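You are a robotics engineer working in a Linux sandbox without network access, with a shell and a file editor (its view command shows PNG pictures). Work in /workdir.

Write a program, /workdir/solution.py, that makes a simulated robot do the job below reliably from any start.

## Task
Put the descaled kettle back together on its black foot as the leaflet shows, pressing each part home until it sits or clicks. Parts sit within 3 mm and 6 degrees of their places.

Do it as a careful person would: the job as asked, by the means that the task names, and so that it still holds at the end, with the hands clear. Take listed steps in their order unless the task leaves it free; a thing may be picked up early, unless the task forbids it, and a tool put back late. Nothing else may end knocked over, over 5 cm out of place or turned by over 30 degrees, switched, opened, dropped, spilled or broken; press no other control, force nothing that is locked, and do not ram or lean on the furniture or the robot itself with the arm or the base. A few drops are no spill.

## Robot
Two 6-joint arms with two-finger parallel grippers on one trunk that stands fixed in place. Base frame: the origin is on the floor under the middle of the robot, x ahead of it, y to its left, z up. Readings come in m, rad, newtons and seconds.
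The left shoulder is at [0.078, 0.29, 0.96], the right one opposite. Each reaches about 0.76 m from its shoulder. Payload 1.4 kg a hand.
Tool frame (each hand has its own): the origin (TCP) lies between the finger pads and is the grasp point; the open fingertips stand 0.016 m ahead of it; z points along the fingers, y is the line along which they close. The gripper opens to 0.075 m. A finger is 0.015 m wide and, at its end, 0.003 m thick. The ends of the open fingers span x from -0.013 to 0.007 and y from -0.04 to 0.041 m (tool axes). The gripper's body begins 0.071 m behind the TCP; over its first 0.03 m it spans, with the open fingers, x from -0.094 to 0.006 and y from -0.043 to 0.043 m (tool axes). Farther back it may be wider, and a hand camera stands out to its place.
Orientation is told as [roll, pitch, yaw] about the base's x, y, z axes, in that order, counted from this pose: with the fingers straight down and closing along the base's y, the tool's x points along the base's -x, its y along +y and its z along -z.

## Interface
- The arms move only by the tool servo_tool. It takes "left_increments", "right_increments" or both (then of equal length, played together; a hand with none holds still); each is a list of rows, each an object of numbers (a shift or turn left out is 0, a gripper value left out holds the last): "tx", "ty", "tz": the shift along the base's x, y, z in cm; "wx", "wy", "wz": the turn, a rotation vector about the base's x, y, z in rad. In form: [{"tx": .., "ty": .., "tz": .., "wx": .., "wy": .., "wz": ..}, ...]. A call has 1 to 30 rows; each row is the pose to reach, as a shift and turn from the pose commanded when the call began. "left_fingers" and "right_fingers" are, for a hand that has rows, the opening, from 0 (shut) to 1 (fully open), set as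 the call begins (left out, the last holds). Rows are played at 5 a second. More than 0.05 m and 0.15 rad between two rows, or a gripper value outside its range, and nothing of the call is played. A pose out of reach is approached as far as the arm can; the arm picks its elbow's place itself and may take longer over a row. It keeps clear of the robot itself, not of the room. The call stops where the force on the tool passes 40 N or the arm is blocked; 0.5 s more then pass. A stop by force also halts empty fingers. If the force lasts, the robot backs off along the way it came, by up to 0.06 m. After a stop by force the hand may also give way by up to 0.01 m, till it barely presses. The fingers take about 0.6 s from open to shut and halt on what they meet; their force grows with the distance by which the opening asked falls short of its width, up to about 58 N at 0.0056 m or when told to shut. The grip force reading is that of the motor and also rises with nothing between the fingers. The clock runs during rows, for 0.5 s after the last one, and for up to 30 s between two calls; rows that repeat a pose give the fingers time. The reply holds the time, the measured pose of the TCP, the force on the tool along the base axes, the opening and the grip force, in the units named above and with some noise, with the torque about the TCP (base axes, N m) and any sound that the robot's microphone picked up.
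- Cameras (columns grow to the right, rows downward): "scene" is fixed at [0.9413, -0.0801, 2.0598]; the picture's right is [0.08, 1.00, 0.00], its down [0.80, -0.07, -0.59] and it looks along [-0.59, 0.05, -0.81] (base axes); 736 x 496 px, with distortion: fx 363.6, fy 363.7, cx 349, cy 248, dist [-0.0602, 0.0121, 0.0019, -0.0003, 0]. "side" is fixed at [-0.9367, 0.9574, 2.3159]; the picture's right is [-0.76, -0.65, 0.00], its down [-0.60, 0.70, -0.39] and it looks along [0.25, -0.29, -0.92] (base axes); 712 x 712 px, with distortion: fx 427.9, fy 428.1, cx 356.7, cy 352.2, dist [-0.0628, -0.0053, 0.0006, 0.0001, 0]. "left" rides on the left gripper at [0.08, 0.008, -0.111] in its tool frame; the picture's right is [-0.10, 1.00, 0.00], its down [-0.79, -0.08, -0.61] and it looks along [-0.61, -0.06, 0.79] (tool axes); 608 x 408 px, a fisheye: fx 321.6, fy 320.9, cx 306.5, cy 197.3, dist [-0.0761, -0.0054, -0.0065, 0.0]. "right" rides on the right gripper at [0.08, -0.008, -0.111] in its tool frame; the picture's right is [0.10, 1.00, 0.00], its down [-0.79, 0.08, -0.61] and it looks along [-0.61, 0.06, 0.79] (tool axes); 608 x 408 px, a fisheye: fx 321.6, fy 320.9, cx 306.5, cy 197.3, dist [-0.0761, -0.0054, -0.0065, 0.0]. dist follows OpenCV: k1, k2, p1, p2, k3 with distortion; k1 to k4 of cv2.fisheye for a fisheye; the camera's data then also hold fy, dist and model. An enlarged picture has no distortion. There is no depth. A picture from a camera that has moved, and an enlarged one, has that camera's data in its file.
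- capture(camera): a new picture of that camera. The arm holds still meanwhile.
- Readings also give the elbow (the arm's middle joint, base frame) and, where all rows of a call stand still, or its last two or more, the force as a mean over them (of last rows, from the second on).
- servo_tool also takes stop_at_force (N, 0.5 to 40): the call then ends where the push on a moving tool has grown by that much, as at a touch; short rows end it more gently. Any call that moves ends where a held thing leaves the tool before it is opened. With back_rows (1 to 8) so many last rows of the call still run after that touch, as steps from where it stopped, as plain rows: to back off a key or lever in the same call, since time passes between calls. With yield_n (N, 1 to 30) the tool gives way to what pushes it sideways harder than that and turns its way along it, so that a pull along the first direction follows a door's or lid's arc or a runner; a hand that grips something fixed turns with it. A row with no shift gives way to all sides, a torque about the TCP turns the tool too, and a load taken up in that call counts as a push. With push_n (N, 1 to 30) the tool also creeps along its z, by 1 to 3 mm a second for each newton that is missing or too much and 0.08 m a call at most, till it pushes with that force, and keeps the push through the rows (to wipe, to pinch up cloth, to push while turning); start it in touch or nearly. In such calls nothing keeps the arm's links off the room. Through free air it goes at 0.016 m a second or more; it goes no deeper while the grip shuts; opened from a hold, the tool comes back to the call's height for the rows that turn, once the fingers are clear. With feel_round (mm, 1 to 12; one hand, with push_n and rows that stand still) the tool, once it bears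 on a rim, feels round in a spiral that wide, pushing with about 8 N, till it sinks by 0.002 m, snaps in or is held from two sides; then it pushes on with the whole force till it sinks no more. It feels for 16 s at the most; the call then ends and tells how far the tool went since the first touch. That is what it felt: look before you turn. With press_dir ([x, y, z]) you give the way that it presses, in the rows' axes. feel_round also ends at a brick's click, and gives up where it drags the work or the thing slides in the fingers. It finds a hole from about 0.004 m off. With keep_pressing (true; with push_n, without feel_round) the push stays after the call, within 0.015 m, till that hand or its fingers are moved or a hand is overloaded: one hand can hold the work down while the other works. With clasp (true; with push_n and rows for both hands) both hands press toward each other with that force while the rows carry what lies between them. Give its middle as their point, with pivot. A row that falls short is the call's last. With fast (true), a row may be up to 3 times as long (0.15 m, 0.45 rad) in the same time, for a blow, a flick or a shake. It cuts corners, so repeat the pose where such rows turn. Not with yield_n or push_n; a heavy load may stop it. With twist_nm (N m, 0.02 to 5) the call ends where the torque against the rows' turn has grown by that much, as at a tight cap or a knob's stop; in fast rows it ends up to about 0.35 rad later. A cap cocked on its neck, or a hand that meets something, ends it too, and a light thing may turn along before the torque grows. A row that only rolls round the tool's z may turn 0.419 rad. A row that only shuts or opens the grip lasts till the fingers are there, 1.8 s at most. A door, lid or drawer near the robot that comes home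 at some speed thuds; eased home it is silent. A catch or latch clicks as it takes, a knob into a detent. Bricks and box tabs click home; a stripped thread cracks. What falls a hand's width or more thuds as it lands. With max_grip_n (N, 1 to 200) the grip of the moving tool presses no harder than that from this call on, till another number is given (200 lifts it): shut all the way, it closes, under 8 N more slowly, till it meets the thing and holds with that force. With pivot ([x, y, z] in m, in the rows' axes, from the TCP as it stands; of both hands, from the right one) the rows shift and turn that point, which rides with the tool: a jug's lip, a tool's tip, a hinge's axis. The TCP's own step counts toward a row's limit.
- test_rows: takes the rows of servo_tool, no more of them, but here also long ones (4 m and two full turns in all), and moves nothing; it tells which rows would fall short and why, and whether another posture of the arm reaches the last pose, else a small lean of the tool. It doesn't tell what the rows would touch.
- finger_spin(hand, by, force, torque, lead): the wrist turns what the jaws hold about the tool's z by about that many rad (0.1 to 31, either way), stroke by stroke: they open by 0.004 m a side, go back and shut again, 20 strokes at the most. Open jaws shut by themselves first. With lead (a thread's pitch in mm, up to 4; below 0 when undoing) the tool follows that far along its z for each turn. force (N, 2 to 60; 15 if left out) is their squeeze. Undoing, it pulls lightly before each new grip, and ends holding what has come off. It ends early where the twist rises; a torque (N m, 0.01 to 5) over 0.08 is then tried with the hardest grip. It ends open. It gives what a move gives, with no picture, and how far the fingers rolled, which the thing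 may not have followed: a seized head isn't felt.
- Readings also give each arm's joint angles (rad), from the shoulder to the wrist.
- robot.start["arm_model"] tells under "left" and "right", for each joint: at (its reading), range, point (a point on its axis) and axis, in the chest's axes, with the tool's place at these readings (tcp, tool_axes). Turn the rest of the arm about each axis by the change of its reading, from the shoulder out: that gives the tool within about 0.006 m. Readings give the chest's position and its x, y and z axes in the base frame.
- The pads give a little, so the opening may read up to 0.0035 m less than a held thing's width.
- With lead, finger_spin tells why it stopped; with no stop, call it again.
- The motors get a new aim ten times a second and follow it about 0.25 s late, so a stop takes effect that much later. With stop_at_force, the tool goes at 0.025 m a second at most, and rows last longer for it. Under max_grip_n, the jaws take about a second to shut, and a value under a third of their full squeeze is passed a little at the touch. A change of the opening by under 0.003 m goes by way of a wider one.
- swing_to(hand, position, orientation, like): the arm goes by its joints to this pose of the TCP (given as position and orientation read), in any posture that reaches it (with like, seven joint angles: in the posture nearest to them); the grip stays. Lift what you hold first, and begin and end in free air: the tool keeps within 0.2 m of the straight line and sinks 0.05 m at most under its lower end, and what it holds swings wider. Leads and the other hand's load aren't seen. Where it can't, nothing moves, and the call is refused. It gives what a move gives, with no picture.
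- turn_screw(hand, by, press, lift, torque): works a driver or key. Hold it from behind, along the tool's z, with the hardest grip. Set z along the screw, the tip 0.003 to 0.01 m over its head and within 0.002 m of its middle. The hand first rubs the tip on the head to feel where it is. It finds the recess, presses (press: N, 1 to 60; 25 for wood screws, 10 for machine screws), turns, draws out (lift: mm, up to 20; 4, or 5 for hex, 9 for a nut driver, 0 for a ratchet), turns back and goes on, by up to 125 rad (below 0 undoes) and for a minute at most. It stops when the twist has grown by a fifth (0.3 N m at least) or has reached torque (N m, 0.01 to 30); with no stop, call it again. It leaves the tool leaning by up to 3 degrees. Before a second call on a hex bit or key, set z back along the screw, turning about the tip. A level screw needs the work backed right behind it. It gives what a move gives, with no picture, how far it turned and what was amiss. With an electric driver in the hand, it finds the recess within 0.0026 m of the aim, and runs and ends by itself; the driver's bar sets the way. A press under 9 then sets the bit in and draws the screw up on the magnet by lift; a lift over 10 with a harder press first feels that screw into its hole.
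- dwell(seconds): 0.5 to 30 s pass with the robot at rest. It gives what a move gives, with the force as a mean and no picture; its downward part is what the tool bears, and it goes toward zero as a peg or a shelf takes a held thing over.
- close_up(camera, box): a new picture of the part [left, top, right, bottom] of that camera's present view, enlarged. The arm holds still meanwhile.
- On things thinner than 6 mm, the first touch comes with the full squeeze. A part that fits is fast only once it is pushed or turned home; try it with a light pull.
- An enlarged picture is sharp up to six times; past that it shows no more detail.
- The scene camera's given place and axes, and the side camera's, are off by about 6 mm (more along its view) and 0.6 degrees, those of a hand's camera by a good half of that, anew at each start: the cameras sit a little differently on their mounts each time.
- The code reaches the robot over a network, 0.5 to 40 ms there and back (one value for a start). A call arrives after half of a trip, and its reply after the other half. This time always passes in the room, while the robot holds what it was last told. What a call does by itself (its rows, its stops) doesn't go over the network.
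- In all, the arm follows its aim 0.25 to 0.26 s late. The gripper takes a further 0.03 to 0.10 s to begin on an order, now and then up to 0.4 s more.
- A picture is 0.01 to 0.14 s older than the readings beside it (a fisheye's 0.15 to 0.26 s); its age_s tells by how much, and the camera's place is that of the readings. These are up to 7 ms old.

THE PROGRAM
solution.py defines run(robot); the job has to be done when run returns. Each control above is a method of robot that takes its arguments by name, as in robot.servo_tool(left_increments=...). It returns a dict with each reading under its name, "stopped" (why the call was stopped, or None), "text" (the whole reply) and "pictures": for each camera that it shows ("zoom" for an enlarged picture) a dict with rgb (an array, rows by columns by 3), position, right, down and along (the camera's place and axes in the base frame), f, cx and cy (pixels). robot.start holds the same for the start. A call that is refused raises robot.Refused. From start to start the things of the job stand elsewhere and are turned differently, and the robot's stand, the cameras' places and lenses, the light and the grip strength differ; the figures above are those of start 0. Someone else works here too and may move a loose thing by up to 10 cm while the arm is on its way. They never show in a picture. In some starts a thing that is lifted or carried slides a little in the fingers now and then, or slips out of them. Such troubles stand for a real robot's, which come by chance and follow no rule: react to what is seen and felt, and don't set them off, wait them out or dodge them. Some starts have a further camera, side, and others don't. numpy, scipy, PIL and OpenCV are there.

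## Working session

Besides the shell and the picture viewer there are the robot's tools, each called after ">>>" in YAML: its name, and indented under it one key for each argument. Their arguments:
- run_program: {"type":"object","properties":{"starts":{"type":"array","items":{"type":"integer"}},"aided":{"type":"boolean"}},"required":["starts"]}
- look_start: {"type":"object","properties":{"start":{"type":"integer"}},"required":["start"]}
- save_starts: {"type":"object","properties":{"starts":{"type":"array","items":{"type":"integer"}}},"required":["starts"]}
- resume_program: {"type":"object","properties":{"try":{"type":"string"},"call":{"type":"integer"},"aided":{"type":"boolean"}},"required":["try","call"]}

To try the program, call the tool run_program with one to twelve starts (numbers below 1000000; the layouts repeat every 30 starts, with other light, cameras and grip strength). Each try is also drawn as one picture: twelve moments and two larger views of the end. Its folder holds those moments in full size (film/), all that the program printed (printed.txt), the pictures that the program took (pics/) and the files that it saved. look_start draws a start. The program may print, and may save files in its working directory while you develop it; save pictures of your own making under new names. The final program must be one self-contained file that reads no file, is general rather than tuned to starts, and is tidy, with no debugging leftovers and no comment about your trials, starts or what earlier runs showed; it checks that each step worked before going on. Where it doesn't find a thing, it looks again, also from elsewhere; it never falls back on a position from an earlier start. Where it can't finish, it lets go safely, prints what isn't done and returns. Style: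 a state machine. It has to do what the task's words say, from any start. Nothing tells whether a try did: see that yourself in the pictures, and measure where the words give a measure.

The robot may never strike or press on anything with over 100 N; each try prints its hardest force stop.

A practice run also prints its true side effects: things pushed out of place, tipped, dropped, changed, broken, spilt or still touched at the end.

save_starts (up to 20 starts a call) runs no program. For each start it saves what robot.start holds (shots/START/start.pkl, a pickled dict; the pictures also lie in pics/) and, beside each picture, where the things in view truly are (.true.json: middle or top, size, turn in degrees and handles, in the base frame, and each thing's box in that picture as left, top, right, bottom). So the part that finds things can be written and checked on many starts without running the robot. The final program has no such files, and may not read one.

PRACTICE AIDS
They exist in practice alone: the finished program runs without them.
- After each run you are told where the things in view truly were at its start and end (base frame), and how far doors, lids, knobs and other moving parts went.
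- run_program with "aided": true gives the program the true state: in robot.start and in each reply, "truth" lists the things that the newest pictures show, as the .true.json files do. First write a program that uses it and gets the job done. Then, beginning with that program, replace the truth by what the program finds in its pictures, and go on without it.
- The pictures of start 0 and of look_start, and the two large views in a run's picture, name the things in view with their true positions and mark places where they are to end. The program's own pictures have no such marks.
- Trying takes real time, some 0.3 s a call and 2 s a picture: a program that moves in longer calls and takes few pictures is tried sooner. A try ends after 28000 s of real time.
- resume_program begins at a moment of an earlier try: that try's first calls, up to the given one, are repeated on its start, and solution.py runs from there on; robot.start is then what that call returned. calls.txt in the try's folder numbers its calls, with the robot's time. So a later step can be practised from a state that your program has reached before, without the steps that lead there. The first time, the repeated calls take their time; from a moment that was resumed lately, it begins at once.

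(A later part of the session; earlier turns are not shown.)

```bash
cd /workdir && cat src/f_parts.py
```

```text
# ------------------------------------------------------------------- parts
# Each part is drawn as it sits in the kettle: z up from its lowest point, x toward the handle.

def foot_shape():
    shape = Shape(2).lathe("black", [(0, 0), (57.5, 0), (57.5, 36.5), (54.7, 36.5), (54.7, 45), (54.2, 46.7), (53.1, 46.7),
                                     (52.4, 36.5), (48, 36.5), (48, 11)])
    shape.mark("any", spokes(np.arange(72) * math.pi / 36) * 47.9 + EZ * 11, EZ).lathe("any", [(48, 11), (0, 11)])
    for side in (-1, 1):
        shape.lathe("any", [(3, 11), (3, 22.5), (1.8, 24.5), (0, 24.5)], (0, side * 31))
        shape.hull("black", [(x, side * y, z) for x in (62, 90.8) for y, z in ((8.7, 36), (16, 36), (16, 50), (11.5, 50), (8.7, 45))])
    return shape.box("black", (48.5, 100.4), (-15.9, 15.9), (3.4, 36.5), 7.2).finish()


def block_shape():
    shape = Shape(1.2).box("grey", (-15, 15), (-39, 39), (0, 14))
    for side in (-1, 1):
        shape.bore(3.5, (0, side * 31, 14)).bore(8, (0, side * 14, 14))
        shape.bore(3.5, (0, side * 31, 0), -EZ).bore(8, (0, side * 14, 0), -EZ)
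        shape.patch("brass", (side * 11.3, side * 13.8), (-20, 20), 14.3)
    return shape.finish()


def thermostat_shape():
    return Shape(0.8).rod("yellow", 9.5, 8, 18, bevels=(0, 1)).lathe("steel", [(0, 0), (6.5, 0), (7.5, 1.5), (7.5, 8)]).finish()


def plate_shape():
    coil = spokes(np.arange(13) * math.pi / 6)[:, :2] * 3.5 + (29, 5.8)
    shape = Shape(2).rod("steel", 51.5, 0, 2.4).lathe("copper", coil, smooth=True)
    shape.step = 1.2
    return shape.lathe("steel", [(9, 2.4), (9, 25), (8, 26), (0, 26)]).finish()


def seal_shape():
    return Shape(1.6).lathe("red", [(46.5, 0), (51.5, 0), (51.5, 16.7), (50.7, 18), (46.5, 18), (46.5, 0)]).finish()


def jug_shape():
    def spout(points):
        x, y, z = points.T / MM
        bulge = np.exp(-(np.arctan2(y, -x) / 0.42) ** 2) * np.clip((z - 95) / 30, 0, 1) ** 2
        return points * (1 + np.outer((np.abs(np.hypot(x, y) - 56.5) < 2) * bulge * 4 / 57, (1, 1, 0)))

    shape = Shape(2).lathe("steel", [(55.5, 0), (57, 0), (57, 125), (55.5, 125), (55.5, 0)])
    shape.step = 1.4
    shape.box("black", (56, 105), (-8.1, 8.1), (0, 15), 3.2).bore(4.35, (95, 0, 15))
    shape.box("black", (56, 80), (-10, 10), (88, 103), 3).bore(4.35, (71, 0, 103))
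    shape.rod("black", 10, 14, 44, (0, -70)).bore(7.9, (0, -70, 44))
    shape.rod("black", 9, 40, 70, (38, 0)).bore(6.85, (38, 0, 70))
    shape.box("black", (-49.3, -38.7), (-13.2, 13.2), (58, 62))
    for side in (-1, 1):
        shape.box("black", (-49.3, -38.7), (side * 13.2, side * 26), (58, 98))
        shape.patch("hole", (-46.7, -41.3), (side * 13.2, side * 17.8), 98)
    return shape.finish(spout)


def pipe_shape():
    return Shape(1).rod("cream", 5.5, 0, 70, bevels=(1, 1)).bore(3.5, (0, 0, 70)).finish()


def filter_shape():
    shape = Shape(1).box("cream", (-2, 2), (-17, 17), (0, 50)).box("cream", (2, 18), (-2, 2), (38, 50))
    for side in (-1, 1):
        shape.mark("grey", [(side * 2, y, z) for y, z in ((-13, 5), (13, 5), (13, 35), (-13, 35))], side * EX)
    return shape.finish()


def gauge_shape():
    return Shape(1).rod("blue", 6.5, 0, 96, bevels=(1, 1)).finish()


def handle_shape():
    shape = Shape(1.4).box("black", (-9, 9), (-12, 12), (11.4, 101), 6).box("black", (-35, 11), (-14, 14), (99, 119), 5.3)
    for x, z in ((0, 0), (-24, 88)):
        shape.lathe("black", [(0, z), (3.1, z), (3.9, z + 1), (3.9, z + 11.4)], (x, 0))
    return shape.patch("hole", (-16.5, -3.5), (-5.5, 5.5), 119).finish()


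def peg_corners(x, y, height):
    return [(a * (x - bevel), b * (y - bevel), z) for a in (-1, 1) for b in (-1, 1) for z, bevel in ((0, 1), (1, 0), (height, 0))]


def switch_shape():
    shape = Shape(0.9).box("slate", (-21, 21), (-12, 12), (9, 21), 3.1).hull("slate", peg_corners(6, 5, 9))
    return shape.bore(3.4, (-13, 0, 21)).patch("hole", (4.5, 13.5), (-4.5, 4.5), 21).finish()


def cap_shape():
    return Shape(0.7).box("red", (-11, 11), (-9.5, 9.5), (8, 17), 2.5).hull("red", peg_corners(4, 4, 8)).finish()


def lens_shape():
    return Shape(0.6).lathe("orange", [(0, 0), (2.3, 0), (3, 1), (3, 8), (6, 8), (6, 16.3), (4, 19), (0, 19)]).finish()


def lid_shape():
    shape = Shape(2).lathe("black", [(0, 0), (53.1, 0), (54.7, 8), (59.5, 8), (59.5, 12), (49, 12), (49, 4), (11, 4)])
    shape.step = 1.2
    return shape.lathe("black", [(11, 4), (11, 16), (7, 16), (7, 28.8), (5.8, 30), (0, 30)]).finish()


def knob_shape():
    return Shape(1).rod("black", 15.8, 0, 21, bevels=(0, 1)).bore(7.5, (0, 0, 0), -EZ).finish()


# The parts come on two boards. One has holders: x, y, half length, half width and height.
BOARD = (160, 135, 8)
HOLDERS = {"cap": (-125, 95, 8.5, 8.5, 7), "lens": (-125, 25, 7.7, 7.7, 7), "near thermostat": (-125, -40, 12, 12, 7),
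           "far thermostat": (-65, -40, 12, 12, 7), "switch": (-60, 25, 9.5, 10.5, 8), "filter": (-50, 100, 21.5, 6.5, 14),
           "pipe": (25, 100, 10, 10, 18), "gauge": (5, 40, 11, 11, 20), "handle": (110, 77, 16, 13.5, 36)}


def board_shape(holders=()):
    length, width, top = BOARD
    shape = Shape(5).box("wood", (-length, length), (-width, width), (0, top))
    shape.step = 1.6
    for x, y, a, b, height in holders:
        shape.box("wood", (x - a, x + a), (y - b, y + b), (top, top + height))
        shape.patch("hole", (x - a + 4, x + a - 4), (y - b + 4, y + b - 4), top + height)
    return shape.finish()


Pinch = namedtuple("Pinch", "point axis width penalty", defaults=[0.0])
Grasp = namedtuple("Grasp", "tool point width penalty")


class Kind:
    """What is known of a sort of part.

    turns: how many turns about its z look alike; entry: mm from first touch to its seat;
    pinches: where it can be held; spots: where it can be pressed; drops: mm above its seat
    at which it may be let go to slide home; paint: the colour that gives it away; twins: turns
    (degrees) after which only details tell it from what it was; askew: the tilt (degrees) that it goes in with.
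    """

    ROUND = 24
    PADS = (((0, 11), 0.5), ((-1, 7), 0.1), ((-2, 2), 0.0), ((-6, 7), 0.8), ((2.5, 12), 1.1), ((-3.5, 12), 1.0),
            ((0, 13.7), 1.6), ((4.2, 13.7), 2.4))

    def __init__(self, shape, paint, turns, entry, pinches, spots, drops=(0, 2, 4), steepest=180, pads=PADS, usual=np.s_[:1],
                 weight=0.2, approach=0, reversible=False, twins=(), askew=1.2):
        self.shape, self.paint, self.turns, self.entry, self.askew = shape, paint, turns, entry * MM, askew
        self.weight, self.centre, self.approach = weight, shape.skin.mean(0), max(approach, entry + 12) * MM
        self.spots, self.drops = np.array(spots, float) * MM, np.array(drops) * MM
        self.spins = np.array([upright(yaw=2 * math.pi * k / turns) for k in range(turns)])
        self.flips = [np.eye(4)] + [turned(np.eye(4), EX * math.pi, shape.middle)] * reversible
        self.twins = [turned(np.eye(4), np.multiply(twin, DEG), shape.middle * EZ) for twin in twins]
        self._take_grasps([grasp for pinch in pinches for grasp in self._grasps(pinch, steepest, pads)])
        self.tree, self.girth = cKDTree(shape.skin), np.median(np.ptp(shape.skin, axis=0)) / 2
        self.rests = self._rests()
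        self.name, self.usual_rests = None, self.rests[usual]
        angles = [self._tipping_angle(rest) / DEG for rest in self.rests]
        self.steady_rests = [(rest, (20 / angle) ** 2) for rest, angle in zip(self.rests, angles) if angle > 10]

    def _grasps(self, pinch, steepest, pads):
        for side in (1, -1)[:1 if self.turns > 1 and not any(pinch.point[:2]) and not pinch.axis[2] else 2]:
            for lean in (np.add.outer((-180, -90, 0, 90), (10, 20, 27, 33, 38, 45, 52, 57, 63, 70, 80, 90))).ravel():
                y = side * pinch.axis
                z = rot(y * lean * DEG) @ (EX if pinch.axis[2] else -EZ)
                R = np.array([np.cross(y, z), y, z]).T
                for (across, ahead), penalty in pads if abs(lean) <= steepest else ():
                    point = np.multiply(pinch.point, MM)
                    yield Grasp(pose(R, point - R @ (across, 0, ahead) * MM), point, pinch.width * MM, pinch.penalty + penalty)

    def variants(self, T):
        """The poses that look like T; a round part's first one has its x level."""
        if self.turns == self.ROUND and abs(T[2, 2]) < 0.999:
            T = T @ upright(yaw=math.atan2(-T[2, 0], T[2, 1]))
        return np.concatenate([T @ flip @ self.spins for flip in self.flips])

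    def _take_grasps(self, grasps):
        self.grasps = grasps
        self.tools, _, self.widths, self.penalties = map(np.array, zip(*grasps))

    def with_holds(self, spurned, present):
        """The same kind, wary of grasps like some that have failed, and with the present one if there is any."""
        kind = copy.copy(self)
        kind._take_grasps(self.grasps + [present] * bool(present))
        for tool in spurned:
            unlike = np.linalg.norm((self.tools - tool) * (1, 1, 1, 150), axis=(1, 2))
            kind.penalties[:len(unlike)] += np.exp(-unlike ** 2)
        return kind

    def tipping_into(self, rest):
        """Poses with a side of the part level, from which it tips into a rest by itself."""
        for side in (EX, EY, -EX, -EY) if self.turns < self.ROUND else [unit(rest[2, :3] * (1, 1, 0))]:
            if 0.8 < rest[2, :3] @ side < 0.95:
                T = turned(rest, swing(rest[:3, :3] @ side, EZ), carry(rest, self.centre))
                yield shifted(T, -EZ * carry(T, self.shape.skin)[:, 2].min())

    def _tipping_angle(self, rest):
        points = carry(rest, np.vstack([self.shape.skin, self.shape.core])) - carry(rest, self.centre)
        depth = -points[:, 2].min()
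        base = points[points[:, 2] < 0.6 * MM - depth] @ spokes(np.arange(16) * math.pi / 8).T
        return math.atan2(base.max(0).min(), depth)

    def _rests(self):
        """The ways it can lie on a level top at z = 0, standing first and then the steadiest."""
        shape = self.shape
        points = np.vstack([shape.skin, shape.core + shape.facing * shape.rounding[:, None]])
        planes = ConvexHull(points - self.centre).equations
        planes = planes[np.argsort(-planes[:, 3])]
        downs = []
        for down, height in zip(planes[:, :3], -planes[:, 3]):
            if all((self.spins[:, :3, :3] @ other @ down).max() < 0.95 for other in downs):
                if (planes[:, :3] @ down * height + planes[:, 3]).max() < 1e-6:
                    downs.append(down)
        rotations = [rot(swing(down, -EZ)) for down in sorted(downs, key=lambda down: down[2] > -0.99)]
        return [pose(R, -np.r_[(R @ shape.middle)[:2], (points @ R[2]).min()]) for R in rotations]


def make_kinds():
    def circle(radius, z):
        return spokes((np.arange(6) + 0.5) * math.pi / 3) * radius + EZ * z

    round_, deep, headings = Kind.ROUND, (((-6, 2), 0.0),), np.outer(range(12, 350, 6), EZ)
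    kinds = {
        "foot": Kind(foot_shape(), "black", 1, 0,
                     [Pinch(out * 52.7 + EZ * 31, out, 9.5) for out in spokes(np.arange(45, 330, 15) * DEG)],
                     [], steepest=50, pads=(((-1, 9), 0.0),), weight=1.2, twins=headings),
        "block": Kind(block_shape(), "grey", 2, 14,
                      [Pinch((0, y, z), EX, 30, y / 24) for y in (0, 12, 24) for z in (10, 4)] + [Pinch((5, 0, 7), EZ, 14, 1)],
                      [(0, 0, 14)], twins=[180 * EX]),
        "thermostat": Kind(thermostat_shape(), "yellow", round_, 8,
                           [Pinch((0, 0, 15.5), EX, 19), Pinch((0, 0, 12.5), EX, 19, 0.3), Pinch((0, 0, 4), EX, 15, 0.5)], [(0, 0, 18)]),
        "plate": Kind(plate_shape(), "copper", round_, 10, [Pinch((0, 0, 18), EX, 18)], [(0, 0, 26)], steepest=60, weight=1.2),
        "seal": Kind(seal_shape(), "red", round_, 7, [Pinch((49, 0, 14), EX, 5)], circle(49, 18), steepest=50),
        "jug": Kind(jug_shape(), "steel", 1, 11,
                    [Pinch(out * 56.2 + EZ * 116, out, 4) for out in spokes(np.r_[45:136:15, -135:-44:15] * DEG)],
                    circle(56.2, 125), steepest=50, pads=deep, weight=2, approach=31, twins=headings, askew=0.8),
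        "pipe": Kind(pipe_shape(), "cream", round_, 26,
                     [Pinch((0, 0, 65), EX, 11), Pinch((0, 0, 50), EX, 11, 0.5), Pinch((0, 0, 35), EX, 11, 0.5)],
                     [(0, 0, 70)], drops=(0, 8, 15), approach=91, reversible=True),
        "filter": Kind(filter_shape(), "cream", 1, 36,
                       [Pinch((0, 0, 45), EY, 34), Pinch((0, 0, 25), EY, 34, 0.5), Pinch((11, 0, 45), EY, 4, 0.5),
                        Pinch((0, 10, 25), EZ, 50, 1), Pinch((0, -10, 25), EZ, 50, 1),
                        Pinch((0, 12, 15), EX, 4, 1), Pinch((0, -12, 15), EX, 4, 1)], [(3, 0, 50)], drops=(0, 12, 22),
                       usual=np.s_[2:5], approach=73),
        "gauge": Kind(gauge_shape(), "blue", round_, 26,
                      [Pinch((0, 0, 88), EX, 13), Pinch((0, 0, 70), EX, 13, 0.5), Pinch((0, 0, 50), EX, 13, 0.5)],
                      [(0, 0, 96)], reversible=True),
        "handle": Kind(handle_shape(), "black", 1, 11,
                       [Pinch((0, 0, z), axis, width, 0.3) for z in (35, 55, 75) for axis, width in ((EX, 18), (EY, 23))]
                       + [Pinch((-10, 0, 110), EY, 28), Pinch((-10, 0, 110), EX, 46, 0.3)], [(-20, 0, 119)],
                       usual=np.s_[:2], weight=0.6, askew=0.5),
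        "switch": Kind(switch_shape(), "slate", 1, 9,
                       [Pinch((0, 0, 16.5), EY, 24), Pinch((0, 0, 16.5), EX, 42, 0.4), Pinch((0, 0, 12), EY, 24, 0.3),
                        Pinch((0, 0, 12), EX, 42, 0.5), Pinch((0, 0, 4), EX, 12, 0.5), Pinch((0, 0, 4), EY, 10, 0.5)],
                       [(-2, 0, 21)], twins=[180 * EZ]),
        "cap": Kind(cap_shape(), "red", 2, 8,
                    [Pinch((0, 0, 14.3), EY, 19), Pinch((0, 0, 14.3), EX, 22), Pinch((0, 0, 10), EY, 19, 0.3),
                     Pinch((0, 0, 10), EX, 22, 0.3), Pinch((0, 0, 2), EY, 8, 0.5), Pinch((0, 0, 2), EX, 8, 0.5)],
                    [(0, 0, 17)], twins=[90 * EZ]),
        "lens": Kind(lens_shape(), "orange", round_, 8, [Pinch((0, 0, 14.3), EX, 12), Pinch((0, 0, 10), EX, 12, 0.3)], [(0, 0, 19)]),
        "lid": Kind(lid_shape(), "black", round_, 8, [Pinch((0, 0, 23), EX, 14), Pinch((0, 0, 11), EX, 22, 0.3)],
                    [(0, 0, 30)], steepest=60, weight=0.6),
        "knob": Kind(knob_shape(), "black", round_, 14, [Pinch((0, 0, 13), EX, 32), Pinch((0, 0, 6), EX, 32, 0.3)],
                     [(0, 0, 21)], twins=[180 * EX]),
    }
    for name, kind in kinds.items():
        kind.name = name
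    return kinds


# The leaflet's steps: part, its kind, the part that it sits on, and where on that one (mm).
LEAFLET = [
    ("foot", "foot", None, None),
    ("control block", "block", "foot", (0, 0, 11.7)),
    ("first thermostat", "thermostat", "control block", (0, 14, 6)),
    ("second thermostat", "thermostat", "control block", (0, -14, 6)),
    ("heating plate", "plate", "foot", (0, 0, 37)),
    ("seal ring", "seal", "foot", (0, 0, 39.8)),
    ("jug", "jug", "foot", (0, 0, 36.6)),
    ("steam pipe", "pipe", "jug", (38, 0, 44)),
    ("limescale filter", "filter", "jug", (-44, 0, 62)),
    ("water gauge", "gauge", "jug", (0, -70, 18)),
    ("handle", "handle", "jug", (95, 0, 4)),
    ("switch block", "switch", "handle", (-10, 0, 110)),
    ("rocker cap", "cap", "switch block", (9, 0, 13)),
    ("pilot lens", "lens", "switch block", (-13, 0, 13)),
    ("lid", "lid", "jug", (0, 0, 117.2)),
    ("knob", "knob", "lid", (0, 0, 16)),
]
CLICKING = "thermostat jug handle switch cap lens lid knob".split()

# Cross-sections of a finger in the tool frame: z, its back (x), and its inner and outer face (y from the jaw).
FINGER = np.array([(16, -6.4, 0, 3), (-11.4, -30.4, 0.4, 7.8), (-48.6, -63.8, 2.1, 23.3)])
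FINGER_FRONT = 6


def finger_shape(side):
    sections = [[(x, side * y, min(z, 15.4)) for x in (FINGER_FRONT - 0.6, back + 0.6) for y in (inner + 0.6, outer - 0.6)]
                for z, back, inner, outer in FINGER]
    shape = Shape(1.2).hull("black", sections[0] + sections[1], 0.6).hull("black", sections[1] + sections[2], 0.6)
    shape.step = 6
    shape.box("black", (-90, FINGER_FRONT), (side * 2.1, side * 24), (-68, -50))
    return shape.keep_edges(lambda p, t: (p[:, 2] > 15) | ((np.abs(t[:, 2]) > 0.3) & (p[:, 2] > -48) & (p[:, 0] > -45))).finish()


def palm_shape():
    shape = Shape(4).box("black", (-88, -1), (-43, 43), (-86, -68)).rod("black", 28.5, -230, -86, (-44, 0))
    shape.box("black", (-90, -75), (-43, 43), (-68, -50))
    return shape.keep_edges(lambda p, t: (np.abs(t[:, 2]) > 0.3) & (np.abs(p[:, 2] + 128) < 13)).finish()
```

```bash
cd /workdir && cat src/h_bench.py src/y_dev.py
```

```text
# ------------------------------------------------------------ the workplace

ZONE = np.array([(0.16, 0.78), (-0.72, 0.68)])
# Front and top (mm) of the slab that carries the arms.
STAND = (170, 860)


class Part(Frame):
    def __init__(self, name, kind, host, seat):
        super().__init__(np.eye(4), None, doubt((2, 2, 0.3), (0.1, 0.1, 1.5)), kind.shape)
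        self.name, self.kind, self.host = name, kind, host
        self.seat = upright(*np.multiply(seat, MM)) if host else None
        self.known = self.pushed = self.seated = False
        self.spurned, self.last_sight = [], (np.zeros(3), 0.0)

    @property
    def goal(self):
        return self.host.T @ self.seat

    def goal_near(self, T):
        """Of the seated poses that look alike, the one nearest to T."""
        goal = self.goal
        R = goal[:3, :3].T @ T[:3, :3]
        yaw, pitch = math.atan2(R[1, 0] - R[0, 1], R[0, 0] + R[1, 1]), 2 * math.pi / self.kind.turns
        return goal @ upright(yaw=yaw if self.kind.turns == Kind.ROUND else round(yaw / pitch) * pitch)

    def seat_near(self):
        """The same for where the part is, in its host's frame."""
        return inv(self.host.T) @ self.goal_near(self.T)

    def miss(self):
        """Shift and turn from the part's seat to where it is."""
        return gap(self.goal_near(self.T), self.T)

    def within(self, height, aside, degrees):
        """Whether the part is that near to its seat."""
        shift, turn = self.miss()
        return shift[2] < height and norm(shift[:2]) < aside and norm(turn) < degrees * DEG

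    @property
    def entered(self):
        return self.host is not None and self.within(max(0.7 * self.kind.entry, self.kind.entry - 4 * MM), 4 * MM, 9)


class Bench:
    """What the robot believes about the table, the boards, the parts and its own arms."""

    # The room on the table and the leaflet's near left corner, from the middle of the board with the holders.
    ROOM = np.array([(-0.198, 0.31), (-0.285, 0.85)])
    LEAFLET_CORNER = np.array([0.235, 0.36])

    def __init__(self, robot):
        self.robot = robot
        self.arms = [Arm(robot, name) for name in ("left", "right")]
        self.rack = Frame(np.eye(4), shape=board_shape(HOLDERS.values()))
        self.boards = [self.rack, Frame(np.eye(4), shape=board_shape())]
        self.stand = Frame(np.eye(4), shape=Shape(40).box("any", (-90, STAND[0]), (-460, 460), (780, STAND[1])).finish())
        kinds, named = make_kinds(), {}
        for name, kind, host, seat in LEAFLET:
            named[name] = Part(name, kinds[kind], named.get(host), seat)
        self.kinds, self.parts, self.foot = kinds, list(named.values()), named["foot"]
        self.site, self.elbow_room = None, 0.022

    @property
    def due(self):
        return next((part for part in self.parts if not part.seated), None)

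    @property
    def known(self):
        return [part for part in self.parts if part.known and (self.foot.known or self.foot not in part.line())]

    @property
    def lying(self):
        return [part for part in self.known if not self.holder(part)]

    def heard(self, sound):
        return sum(arm.heard[sound] for arm in self.arms)

    def holder(self, part):
        return next((arm for arm in self.arms if arm.tool in part.line()), None)

    def finals(self, site):
        """Each part's pose in the finished kettle, with the foot at a site unless it stands in place already."""
        poses = {}
        for part in self.parts:
            poses[part] = part.T if part.seated else poses[part.host] @ part.seat if part.host else site
        return poses

    def kettle_at(self, site):
        """Points on the finished kettle."""
        return np.vstack([carry(T, part.shape.skin[part.shape.skin_rank < 0.1]) for part, T in self.finals(site).items()])

    @property
    def fixtures(self):
        return self.boards + self.known

    @property
    def screens(self):
        return self.fixtures + [piece for arm in self.arms for piece in arm.hand] + [self.stand]

    def in_zone(self, points, margin=-0.004):
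        """Which points lie over the part of the table where the job's things may be."""
        own = carry(inv(self.rack.T), points)[..., :2]
        clear = (own[..., 0] < self.LEAFLET_CORNER[0] - 0.014 - margin) | (own[..., 1] > self.LEAFLET_CORNER[1] + margin)
        return clear & ((own > self.ROOM[:, 0] + margin) & (own < self.ROOM[:, 1] - margin)).all(-1)

    def other(self, arm):
        return self.arms[1 - self.arms.index(arm)]

    def ground(self, points, rim=0.0):
        """Height of the table, or of a board grown by a rim, under some points."""
        height = np.full(points.shape[:-1], TABLE_TOP)
        for board in self.boards:
            own = np.abs(carry(inv(board.T), points)[..., :2]) - np.array(BOARD[:2]) * MM
            height[own.max(-1) < rim] = TABLE_TOP + BOARD[2] * MM
        return height

    def lift_of(self, shape, T):
        """How far a body floats over what is under it."""
        points = carry(T, shape.skin)
        return float((points[:, 2] - self.ground(points, -1.5 * MM)).min())

    def rest_of(self, kind, T, degrees):
        """The pose in which a part lies still on a level top, if one is that near to T."""
        ups = np.array([(rest @ spin)[2, :3] for rest in kind.rests for spin in kind.spins])
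        up = ups[np.argmax(ups @ T[2, :3])]
        if kind.turns == Kind.ROUND:
            up = np.r_[unit(T[2, :2]) * norm(up[:2]), up[2]]
        if up @ T[2, :3] < math.cos(degrees * DEG):
            return None
        T = turned(T, swing(T[:3, :3] @ up, EZ), carry(T, kind.shape.middle))
        T = shifted(T, -EZ * self.lift_of(kind.shape, T))
        points = carry(T, kind.shape.skin)
        return T if points[:, 2].min() < self.ground(points.mean(0), 3 * MM) + MM else None


def colour_score(picture, body, screens):
    """How well a body's visible skin has its colours, and the share of it that is in view."""
    T, shape = body.T, body.shape
    index = shape.skin_from(carry(inv(T), picture.eye), 500)
    points = carry(T, shape.skin[index])
    seen = picture.open_to(points, [s for s in screens if s is not body])
    if seen.sum() < 3:
        return 0.0, 0.0
    colours = picture.sample(picture.pixels(points[seen])) / picture.white
    return float(likeness(colours, shape.skin_paint[index[seen]], picture.shade).mean()), float(seen.mean())


def verdict(pictures, body, screens):
    """From 0 to 1, how well pictures bear out a body's edges and colours."""
    total, weight, best_seen = 0.0, 1e-9, 0.0
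    for picture in pictures:
        if picture.faces(body):
            colour, seen = colour_score(picture, body, screens)
            length, found = Match(picture, body, screens, MM, 3).support()
            total, weight, best_seen = total + found * min(1.0, 0.15 + colour), weight + length, max(best_seen, seen)
    return total / weight * min(1.0, 0.4 + best_seen)


def settle_twins(pictures, part, screens):
    """Turn a part to a pose that looks much the same, if the details speak for that one."""
    screens, pictures = [screen for screen in screens if screen is not part], [picture for picture in pictures if picture.faces(part)]

    def promise(T):
        body, total = Frame(T, shape=part.shape), 0.0
        for picture in pictures:
            edges = picture.edges(part.middle, 3 * MM)
            agreement = edges.agreement(*outline_of(picture, [body], screens, 2 * edges.stride), np.zeros((1, 3)))[0]
            total += agreement * colour_score(picture, body, screens)[0]
        return total

    def evidence(body):
        matches, _ = fit(pictures, [body], screens, [body], (max(2, 0.06 * part.shape.radius / MM), 2, 1, 1), spacing=3)
        return sum(found - 0.3 * length for length, found in map(Match.support, matches)) * (1 + 0.05 * body.T[2, 2])

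    if part.kind.twins:
        poses = [part.T] + sorted(part.T @ part.kind.twins, key=promise)[-3:]
        bodies = [Frame(T, None, doubt(1, (1.5, 1.5, 3)), part.shape) for T in poses]
        best = max(bodies, key=evidence)
        if norm(gap(best.T, part.T)[1]) > 5 * DEG:
            part.hang(part.parent, best.T)


def at_height(picture, pixels, z):
    rays = picture.rays(pixels)
    return picture.eye + rays * (z - picture.eye[2]) / np.minimum(rays[..., 2:], -0.05)


def table_colour(pictures):
    """The table top's colour in a camera: the least red of what covers the work zone."""
    grid = np.array(list(itertools.product(np.arange(0.33, 0.63, 0.01), np.arange(-0.5, 0.5, 0.01), [TABLE_TOP])))
    pixels = [picture.pixels(grid) for picture in pictures]
    colours = np.vstack([picture.sample(at, 1)[picture.holds(at)] for picture, at in zip(pictures, pixels)])
    colours = colours[colours.sum(1) > np.percentile(colours.sum(1), 35)]
    return np.median(colours[np.argsort(colours[:, 0] / colours[:, 1])[:len(colours) // 2]], axis=0)


class Scan:
    """A picture laid out over the table, for finding parts whose places are not known."""

    STEP = 2 * MM
    HEIGHT = TABLE_TOP + 0.018

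    def __init__(self, bench, picture):
        self.bench, self.picture = bench, picture
        self.shadows = {}
        x, y = np.meshgrid(*(np.arange(*span, self.STEP) for span in ZONE), indexing="ij")
        grid = np.stack([x, y, np.full_like(x, self.HEIGHT)], -1)
        pixels = picture.pixels(grid)
        inside = picture.holds(pixels) & (np.linalg.norm(grid - picture.eye, axis=-1) < picture.lens.focal[0] / 650)
        window = (ndimage.find_objects(inside.astype(int)) or [np.s_[:3, :3]])[0]
        self.grid, self.inside = grid[window].astype(np.float32), inside[window]
        level = int(np.clip(math.log2(picture.scale(self.grid.mean((0, 1))) * self.STEP), 0, 4))
        self.colours = picture.sample(pixels[window], level) / picture.white
        self.covered = 1 - 0.95 * bareness(self.colours)
        logs, block = np.log(self.colours + 0.15), np.ones((3, 3), np.uint8)
        contrast = (cv2.dilate(logs, block) - cv2.erode(logs, block)).max(2)
        self.contrast = contrast ** 2 / (contrast ** 2 + 0.22 ** 2)

    def _shadow(self, body):
        """The cells that a known body accounts for."""
        T, shadow = self.shadows.get(id(body), (None, None))
        if T is None or np.abs(T - body.T).max() > 2e-3:
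            eye, grid = self.picture.eye, self.grid[::2, ::2].reshape(-1, 3).astype(float)
            depth = TABLE_TOP + (BOARD[2] + 1) * MM if body in self.bench.boards else TABLE_TOP - 5 * MM
            points = carry(inv(body.T), eye + (grid - eye) * (depth - eye[2]) / (self.HEIGHT - eye[2]))
            shadow = body.shape.hides(carry(inv(body.T), eye), points)
            if body in self.bench.boards:
                shadow |= np.abs((np.abs(points[:, :2]) / MM - BOARD[:2]).max(1)) < 3
            self.shadows[id(body)] = body.T, shadow
        return shadow

    def hunches(self, kind, count):
        """Places with a kind's colours and with edges that nothing known explains, likeliest first."""
        taken = np.any([self._shadow(body) for body in self.bench.fixtures + self.picture.blinds], axis=0)
        taken = taken.reshape(self.inside[::2, ::2].shape).repeat(2, 0).repeat(2, 1)[:len(self.grid), :self.grid.shape[1]]
        free = self.inside & ~ndimage.binary_dilation(taken) & self.bench.in_zone(self.grid)
        heat = likeness(self.colours, PAINT_NAMES.index(kind.paint)) * free
        if kind.paint == "copper":
            radii = np.hypot(*np.mgrid[-24:25, -24:25]) * self.STEP / MM
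            steel = likeness(self.colours, PAINT_NAMES.index("steel")) * free
            rings = [(heat * self.contrast, abs(radii - 29) < 3), (steel, abs(radii - 41) < 6), (steel, radii < 22)]
            heat = np.prod([cv2.filter2D(layer.astype(np.float32), -1, ring / ring.sum()) for layer, ring in rings], axis=0)
        else:
            heat *= self.covered * (0.1 + cv2.dilate(self.contrast * free, np.ones((3, 3))))
            heat = cv2.GaussianBlur(heat.astype(np.float32), (0, 0), 0.4 * kind.shape.radius / self.STEP)
        peaks = (heat == ndimage.maximum_filter(heat, int(1.4 * kind.shape.radius / self.STEP) | 1)) & (heat > 0.012)
        return self.grid[peaks][np.argsort(-heat[peaks])[:count]].astype(float)

    def examine(self, kind, point, rests):
        """The best pose of a kind near a point, and its verdict."""
        picture, shape, bench = self.picture, kind.shape, self.bench
        scale, edges = picture.scale(point), picture.edges(point, shape.radius / 12)
        guesses = []
        for rest in rests:
            turns = kind.turns if abs(rest[2, 2]) > 0.99 else 1
            point = at_height(picture, picture.pixels(point), bench.ground(point) + carry(rest, shape.middle)[2])
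            for yaw in np.arange(0, 360 / turns, 15) * DEG:
                T = upright(*point[:2], bench.ground(point), yaw) @ rest
                body = Frame(T, shape=shape)
                outline = outline_of(picture, [body], None, 2 * edges.stride)
                shift, worth = edges.slide(*outline, (shape.radius + 4 * MM) * scale)
                pixel, middle = picture.pixels(body.middle) + shift, body.middle
                rise = bench.ground(at_height(picture, pixel, middle[2])) - bench.ground(point)
                body.local = shifted(T, at_height(picture, pixel, middle[2] + rise) - middle)
                guesses.append((worth * (0.3 + 0.7 * colour_score(picture, body, [])[0]), body.T))
        guesses.sort(key=lambda guess: -guess[0])
        results = [(0.0, None)]
        for worth, T in guesses[:4]:
            if worth > max(0.12, 0.8 * guesses[0][0]):
                results.append(self._polish(kind, T))
        return max(results, key=lambda result: result[0])

    def _polish(self, kind, T):
        bench, reach = self.bench, max(2.5, 0.14 * kind.shape.radius / MM)
        uneven = np.ptp(bench.ground(carry(T, kind.shape.skin), 3 * MM) + bench.ground(carry(T, kind.shape.skin), -3 * MM)) > 0
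        tilt = 12 if uneven else 3
        pivot = Frame(pose(None, carry(T, kind.shape.middle)), None, doubt((8, 8, 3 if uneven else 1), (tilt, tilt, 12)))
        body = Frame(inv(pivot.T) @ T, pivot, shape=kind.shape)
        fit([self.picture], [body], bench.known, [pivot], (reach, 0.7 * reach, 0.4 * reach, 1.5, 1), spacing=3)
        return verdict([self.picture], body, bench.fixtures), body.T

    def find(self, kind, rests, count):
        """Verdicts and poses of what looks like a kind, best first."""
        results = []
        for point in self.hunches(kind, count):
            results.append(self.examine(kind, point, rests))
            if results[-1][0] > 0.72:
                break
        return sorted([result for result in results if result[0] > 0.25], key=lambda result: -result[0])

    def find_board(self, board, side):
        """Lay a board where the most wood is, on one side of the robot."""
        wood = np.where(self.inside, likeness(self.colours, PAINT_NAMES.index("wood")) - 0.3, 0).astype(np.float32)
        heat = cv2.blur(wood, tuple(round(2 * size * MM / self.STEP) for size in BOARD[1::-1]), borderType=cv2.BORDER_CONSTANT)
        x, y, _ = self.grid.reshape(-1, 3)[np.where(self.grid[..., 1] * side > 0, heat, -1).argmax()]
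        board.local, board.covariance = upright(x, y, TABLE_TOP), doubt((20, 20, 0.05), (0.02, 0.02, 4))
        matches, _ = fit([self.picture], [board], [], [board], (28, 20, 12, 8, 5, 3, 1.5))
        return score(matches)


# ---- dev only
import pickle, os, sys, time, glob, traceback
np.set_printoptions(precision=2, suppress=True, linewidth=200)
class Spy:
    def __init__(s, r, n=0): s.r = r; s.n = n; s.start = r.start; s.Refused = r.Refused; s.t = 0; s.truth = {}
    def __getattr__(s, k):
        def f(**kw):
            s.n += 1
            o = getattr(s.r, k)(**kw)
            s.t = o.get('time_s', s.t)
            if s.t > LIMIT[0]: raise TimeoutError
            for t in o.get('truth') or []: s.truth[t['name']] = t
            if k == 'servo_tool':
                extra = [l for l in o['text'].split('\n') if not l.startswith(('left_', 'right_', 'time_s', 'chest', 'truth')) and 'allow a turn' not in l]
                extra = ' | '.join(extra)
                if extra not in SEEN or o['stopped'] or 'heard' in extra or 'reach' in extra: print('   [%d] %s' % (s.n, extra[:300]))
                SEEN.add(extra)
            return o
        return f
SEEN = set(); LIMIT = [1e9]
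def frames_of(b):
    F = {'rack': b.boards[0], 'board': b.boards[1]}
    F.update({p.name: p for p in b.parts})
    for a in b.arms: F.update({a.name + k: f for k, f in dict(flange=a.flange, tool=a.tool, camera=a.camera, f0=a.fingers[0], f1=a.fingers[1]).items()})
    return F
PLAIN = (int, float, bool, str, np.ndarray, np.floating, np.bool_, type(None), Counter)
def state_of(b):
    F = frames_of(b); N = {id(f): k for k, f in F.items()}
    S = {k: ({x: v for x, v in vars(f).items() if isinstance(v, PLAIN) and x not in ('seat', 'parent', 'shape', 'host')}, N.get(id(f.parent))) for k, f in F.items()}
    A = [({x: v for x, v in vars(a).items() if isinstance(v, PLAIN) and x != 'held'}, {k: v for k, v in a.reply.items() if k != 'pictures'}, a.held and a.held.name) for a in b.arms]
    for x, a in zip(A, b.arms): x[0]['_lag'] = vars(a.lag)
    return pickle.loads(pickle.dumps((S, A, dict(site=b.site, spurned={p.name: p.spurned for p in b.parts}))))
def restore(b, st):
    F = frames_of(b)
    for k, (v, par) in st[0].items(): vars(F[k]).update(v); F[k].parent = F.get(par)
    if len(st) > 2:
        b.site = st[2]['site']
        for p in b.parts: p.spurned = st[2]['spurned'][p.name]
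    for a, (v, r, h) in zip(b.arms, st[1]): vars(a).update(v); a.reply = r; a.held = F.get(h); vars(a.lag).update(v.get('_lag', {}))
def save(b, tag, **more):
    print('== %s  call %d  t %.0f cpu %.0f' % (tag, b.robot.n, b.robot.t, time.process_time()), flush=True)
    pickle.dump((state_of(b), more), open('state_%d.pkl' % b.robot.n, 'wb'))
def resume(robot, run, call):
    spy = Spy(robot, call); spy.start = pickle.load(open('/workdir/runs/%s/start.pkl' % run, 'rb'))
    pickle.dump(spy.start, open('start.pkl', 'wb'))
    b = Bench(spy); st, more = pickle.load(open('/workdir/runs/%s/state_%d.pkl' % (run, call), 'rb')); restore(b, st)
    return b, more
def fresh(robot):
    pickle.dump(robot.start, open('start.pkl', 'wb'))
    return Bench(Spy(robot))
_look = Look.__init__; _fit = Look.consider
def look_init(s, bench, arms, *a, **k):
    _look(s, bench, arms, *a, **k); s.n = bench.robot.n; s.names = [x.name for x in arms]; s.state0 = state_of(bench); dump(s, [])
def dump(s, bodies):
    pics = [(n, cv2.imencode('.jpg', p.levels[0], [1, 95, cv2.IMWRITE_JPEG_SAMPLING_FACTOR, cv2.IMWRITE_JPEG_SAMPLING_FACTOR_444])[1], vars(p.lens)) for n, p in zip(s.names, s.pictures)]
    pickle.dump(dict(pics=pics, before=s.state0, after=state_of(s.bench), bodies=[getattr(b, 'name', 'rack') for b in bodies], truth=s.bench.robot.truth), open('look_%04d.pkl' % s.n, 'wb'))
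def look_fit(s, *a, **k):
    bodies = s.bodies; p = bodies[0]; T0 = s.before.get(p, [p.local])[0]
    r = _fit(s, *a, **k); dump(s, bodies); sh, tu = gap(T0, p.local)
    text = '  look %d g%d/%d %s %s' % (s.n, np.argmax([x[0] for x in s.results]), len(s.results), ' '.join('%.2f' % s.verdict(b) for b in bodies[:4]), 'held' if p.parent is not None and p.parent.shape is None else 'free')
    text += ' d %s %s' % (f1(sh / MM), f1(tu / DEG))
    if len(bodies) > 1 and getattr(p, 'host', None) is bodies[1] and s.bench.rack not in bodies: text += ' MISS %s %s' % (f1(p.miss()[0] / MM), f1(p.miss()[1] / DEG))
    print(text, 'slop', ' '.join(f1(t.local[:3, 3] / MM) for t in s.tools), 'F', [x for x in s.bench.arms if x.name == s.names[0]][0].force[2], flush=True)
    return r
def f1(v): return '[' + ' '.join('%.1f' % x for x in v) + ']'
Look.__init__ = look_init; Look.consider = look_fit

def mv(m):
    if not m: return 'NONE'
    t=lambda s:s and '%.0f/%.0f'%(math.acos(np.clip(-s.tool[2,2],-1,1))/DEG,(s.opening-m.grasp.width)*500)
    return '%s%.1f[%s %s] pinch %s pad %s'%(m.arm.name[0],m.cost,t(m.source),t(m.target),m.grasp.point/MM,carry(inv(m.grasp.tool),m.grasp.point)/MM)
_hinit = Handling.__init__
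def hinit(h, b, p, m):
    print(p.name, mv(m), 'from', p.T[:3, 3], 'to', m.target.part[:3, 3], 'rise %.0f' % (m.target.rise / MM), 'call', b.robot.n, flush=True); _hinit(h, b, p, m)
Handling.__init__ = hinit
VERBOSE = [0]
_follow = Arm.follow
def follow(a, path, *x, **k):
    q0 = a.q; _follow(a, path, *x, **k); T = a.pose_at(path[-1])
    if VERBOSE[0]: print('    move', a.name[0], ''.join(str(j + 1) for j in range(6) if abs(path[-1][j] - q0[j]) > 1e-5).ljust(6), f1(gap(T, a.flange.T)[0] / MM), '%.1f' % (norm(gap(T, a.flange.T)[1]) / DEG), 'Fz', a.force[2], *(a.lag.values.T * 1e3).round(0).astype(int))
Arm.follow = follow
_sf = Arm.set_fingers
def sf(a, w, **k):
    _sf(a, w, **k)
    if w is None: print('  grip %.1f force %.0f' % (a.width / MM, a.reply[a.name + '_grasp_force']))
Arm.set_fingers = sf

_bear = Arm.bear
def bear(a, T, f, *x, **k):
    _bear(a, T, f, *x, **k); print('  bear %.0f: Fz %.1f short %s' % (abs(f[2]), a.force[2], f1(gap(T, a.tool.T)[0] / MM)))
Arm.bear = bear

def _wrap_state(name):
    f = getattr(Job, name)
    def g(j):
        if name in ('choose', 'put_in', 'press', 'recover', 'inspect'): save(j.bench, name.upper() + ' ' + (j.bench.due.name if j.bench.due else ''), scene=j.surveyor.scene.local)
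        try: return f(j)
        except Setback as e:
            print('!!', j.bench.robot.n, e, '<', ' '.join(x.name for x in traceback.extract_tb(e.__traceback__)[1:]), flush=True); raise
    setattr(Job, name, g)
for _s in State:
    if _s is not State.END: _wrap_state(_s.name.lower())
_search = Survey.search
def search(sv, part, scans, *a):
    r = _search(sv, part, scans, *a)
    if sv.bench.site is not None or r[0] < .52: print('  search', part.name, len(scans), '%.2f' % r[0], r[1] is not None and (r[1][:3, 3], r[1][2, :3]), 'call', sv.bench.robot.n)
    return r
Survey.search = search
def job_from(robot, run, call):
    b, more = resume(robot, run, call); j = Job.__new__(Job); B = Bench.__new__; Bench_ = globals()['Bench']
    globals()['Bench'] = lambda r: b; j.__init__(b.robot); globals()['Bench'] = Bench_
    j.surveyor.scene.local = more['scene']; j.surveyed = True
    return j
def quiet(f):
    out = sys.stdout; sys.stdout = open('log.txt', 'w', buffering=1)
    try: f()
    except TimeoutError: print('TIME')
    except Exception: print('!! CRASH', traceback.format_exc()[-700:])
    finally:
        sys.stdout = out; L = open('log.txt').read().split('\n')
        print('\n'.join([l[:150] for l in L if l.startswith('!!')][:14] + L[-2:]))

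_verdict = verdict
def check_table(s, _f=Search.check_table):
    o = []
    def v(pics, p, sc): x = _verdict(pics, p, sc); o.append('%s %.0f/%.0f' % (p.kind.name[:4], 100 * x, 100 * p.last_sight[1])); return x
    globals()['verdict'] = v
    try: _f(s)
    finally: globals()['verdict'] = _verdict; print('  table', ' '.join(o))
Search.check_table = check_table
def start_number(robot):
    for f in glob.glob('/workdir/shots/*/start.pkl'):
        if np.allclose(pickle.load(open(f, 'rb'))['pictures']['scene']['position'], robot.start['pictures']['scene']['position'], atol=1e-3): return int(f.split('/')[-2])
def only(job, names):
    b = job.bench; keep = [p for p in b.parts if p.kind.name in names.split()]
    b.parts = keep + [p for p in b.parts if p not in keep]
    Bench.due = property(lambda s: next((p for p in keep if not p.seated), None))
    job.inspected = True
```

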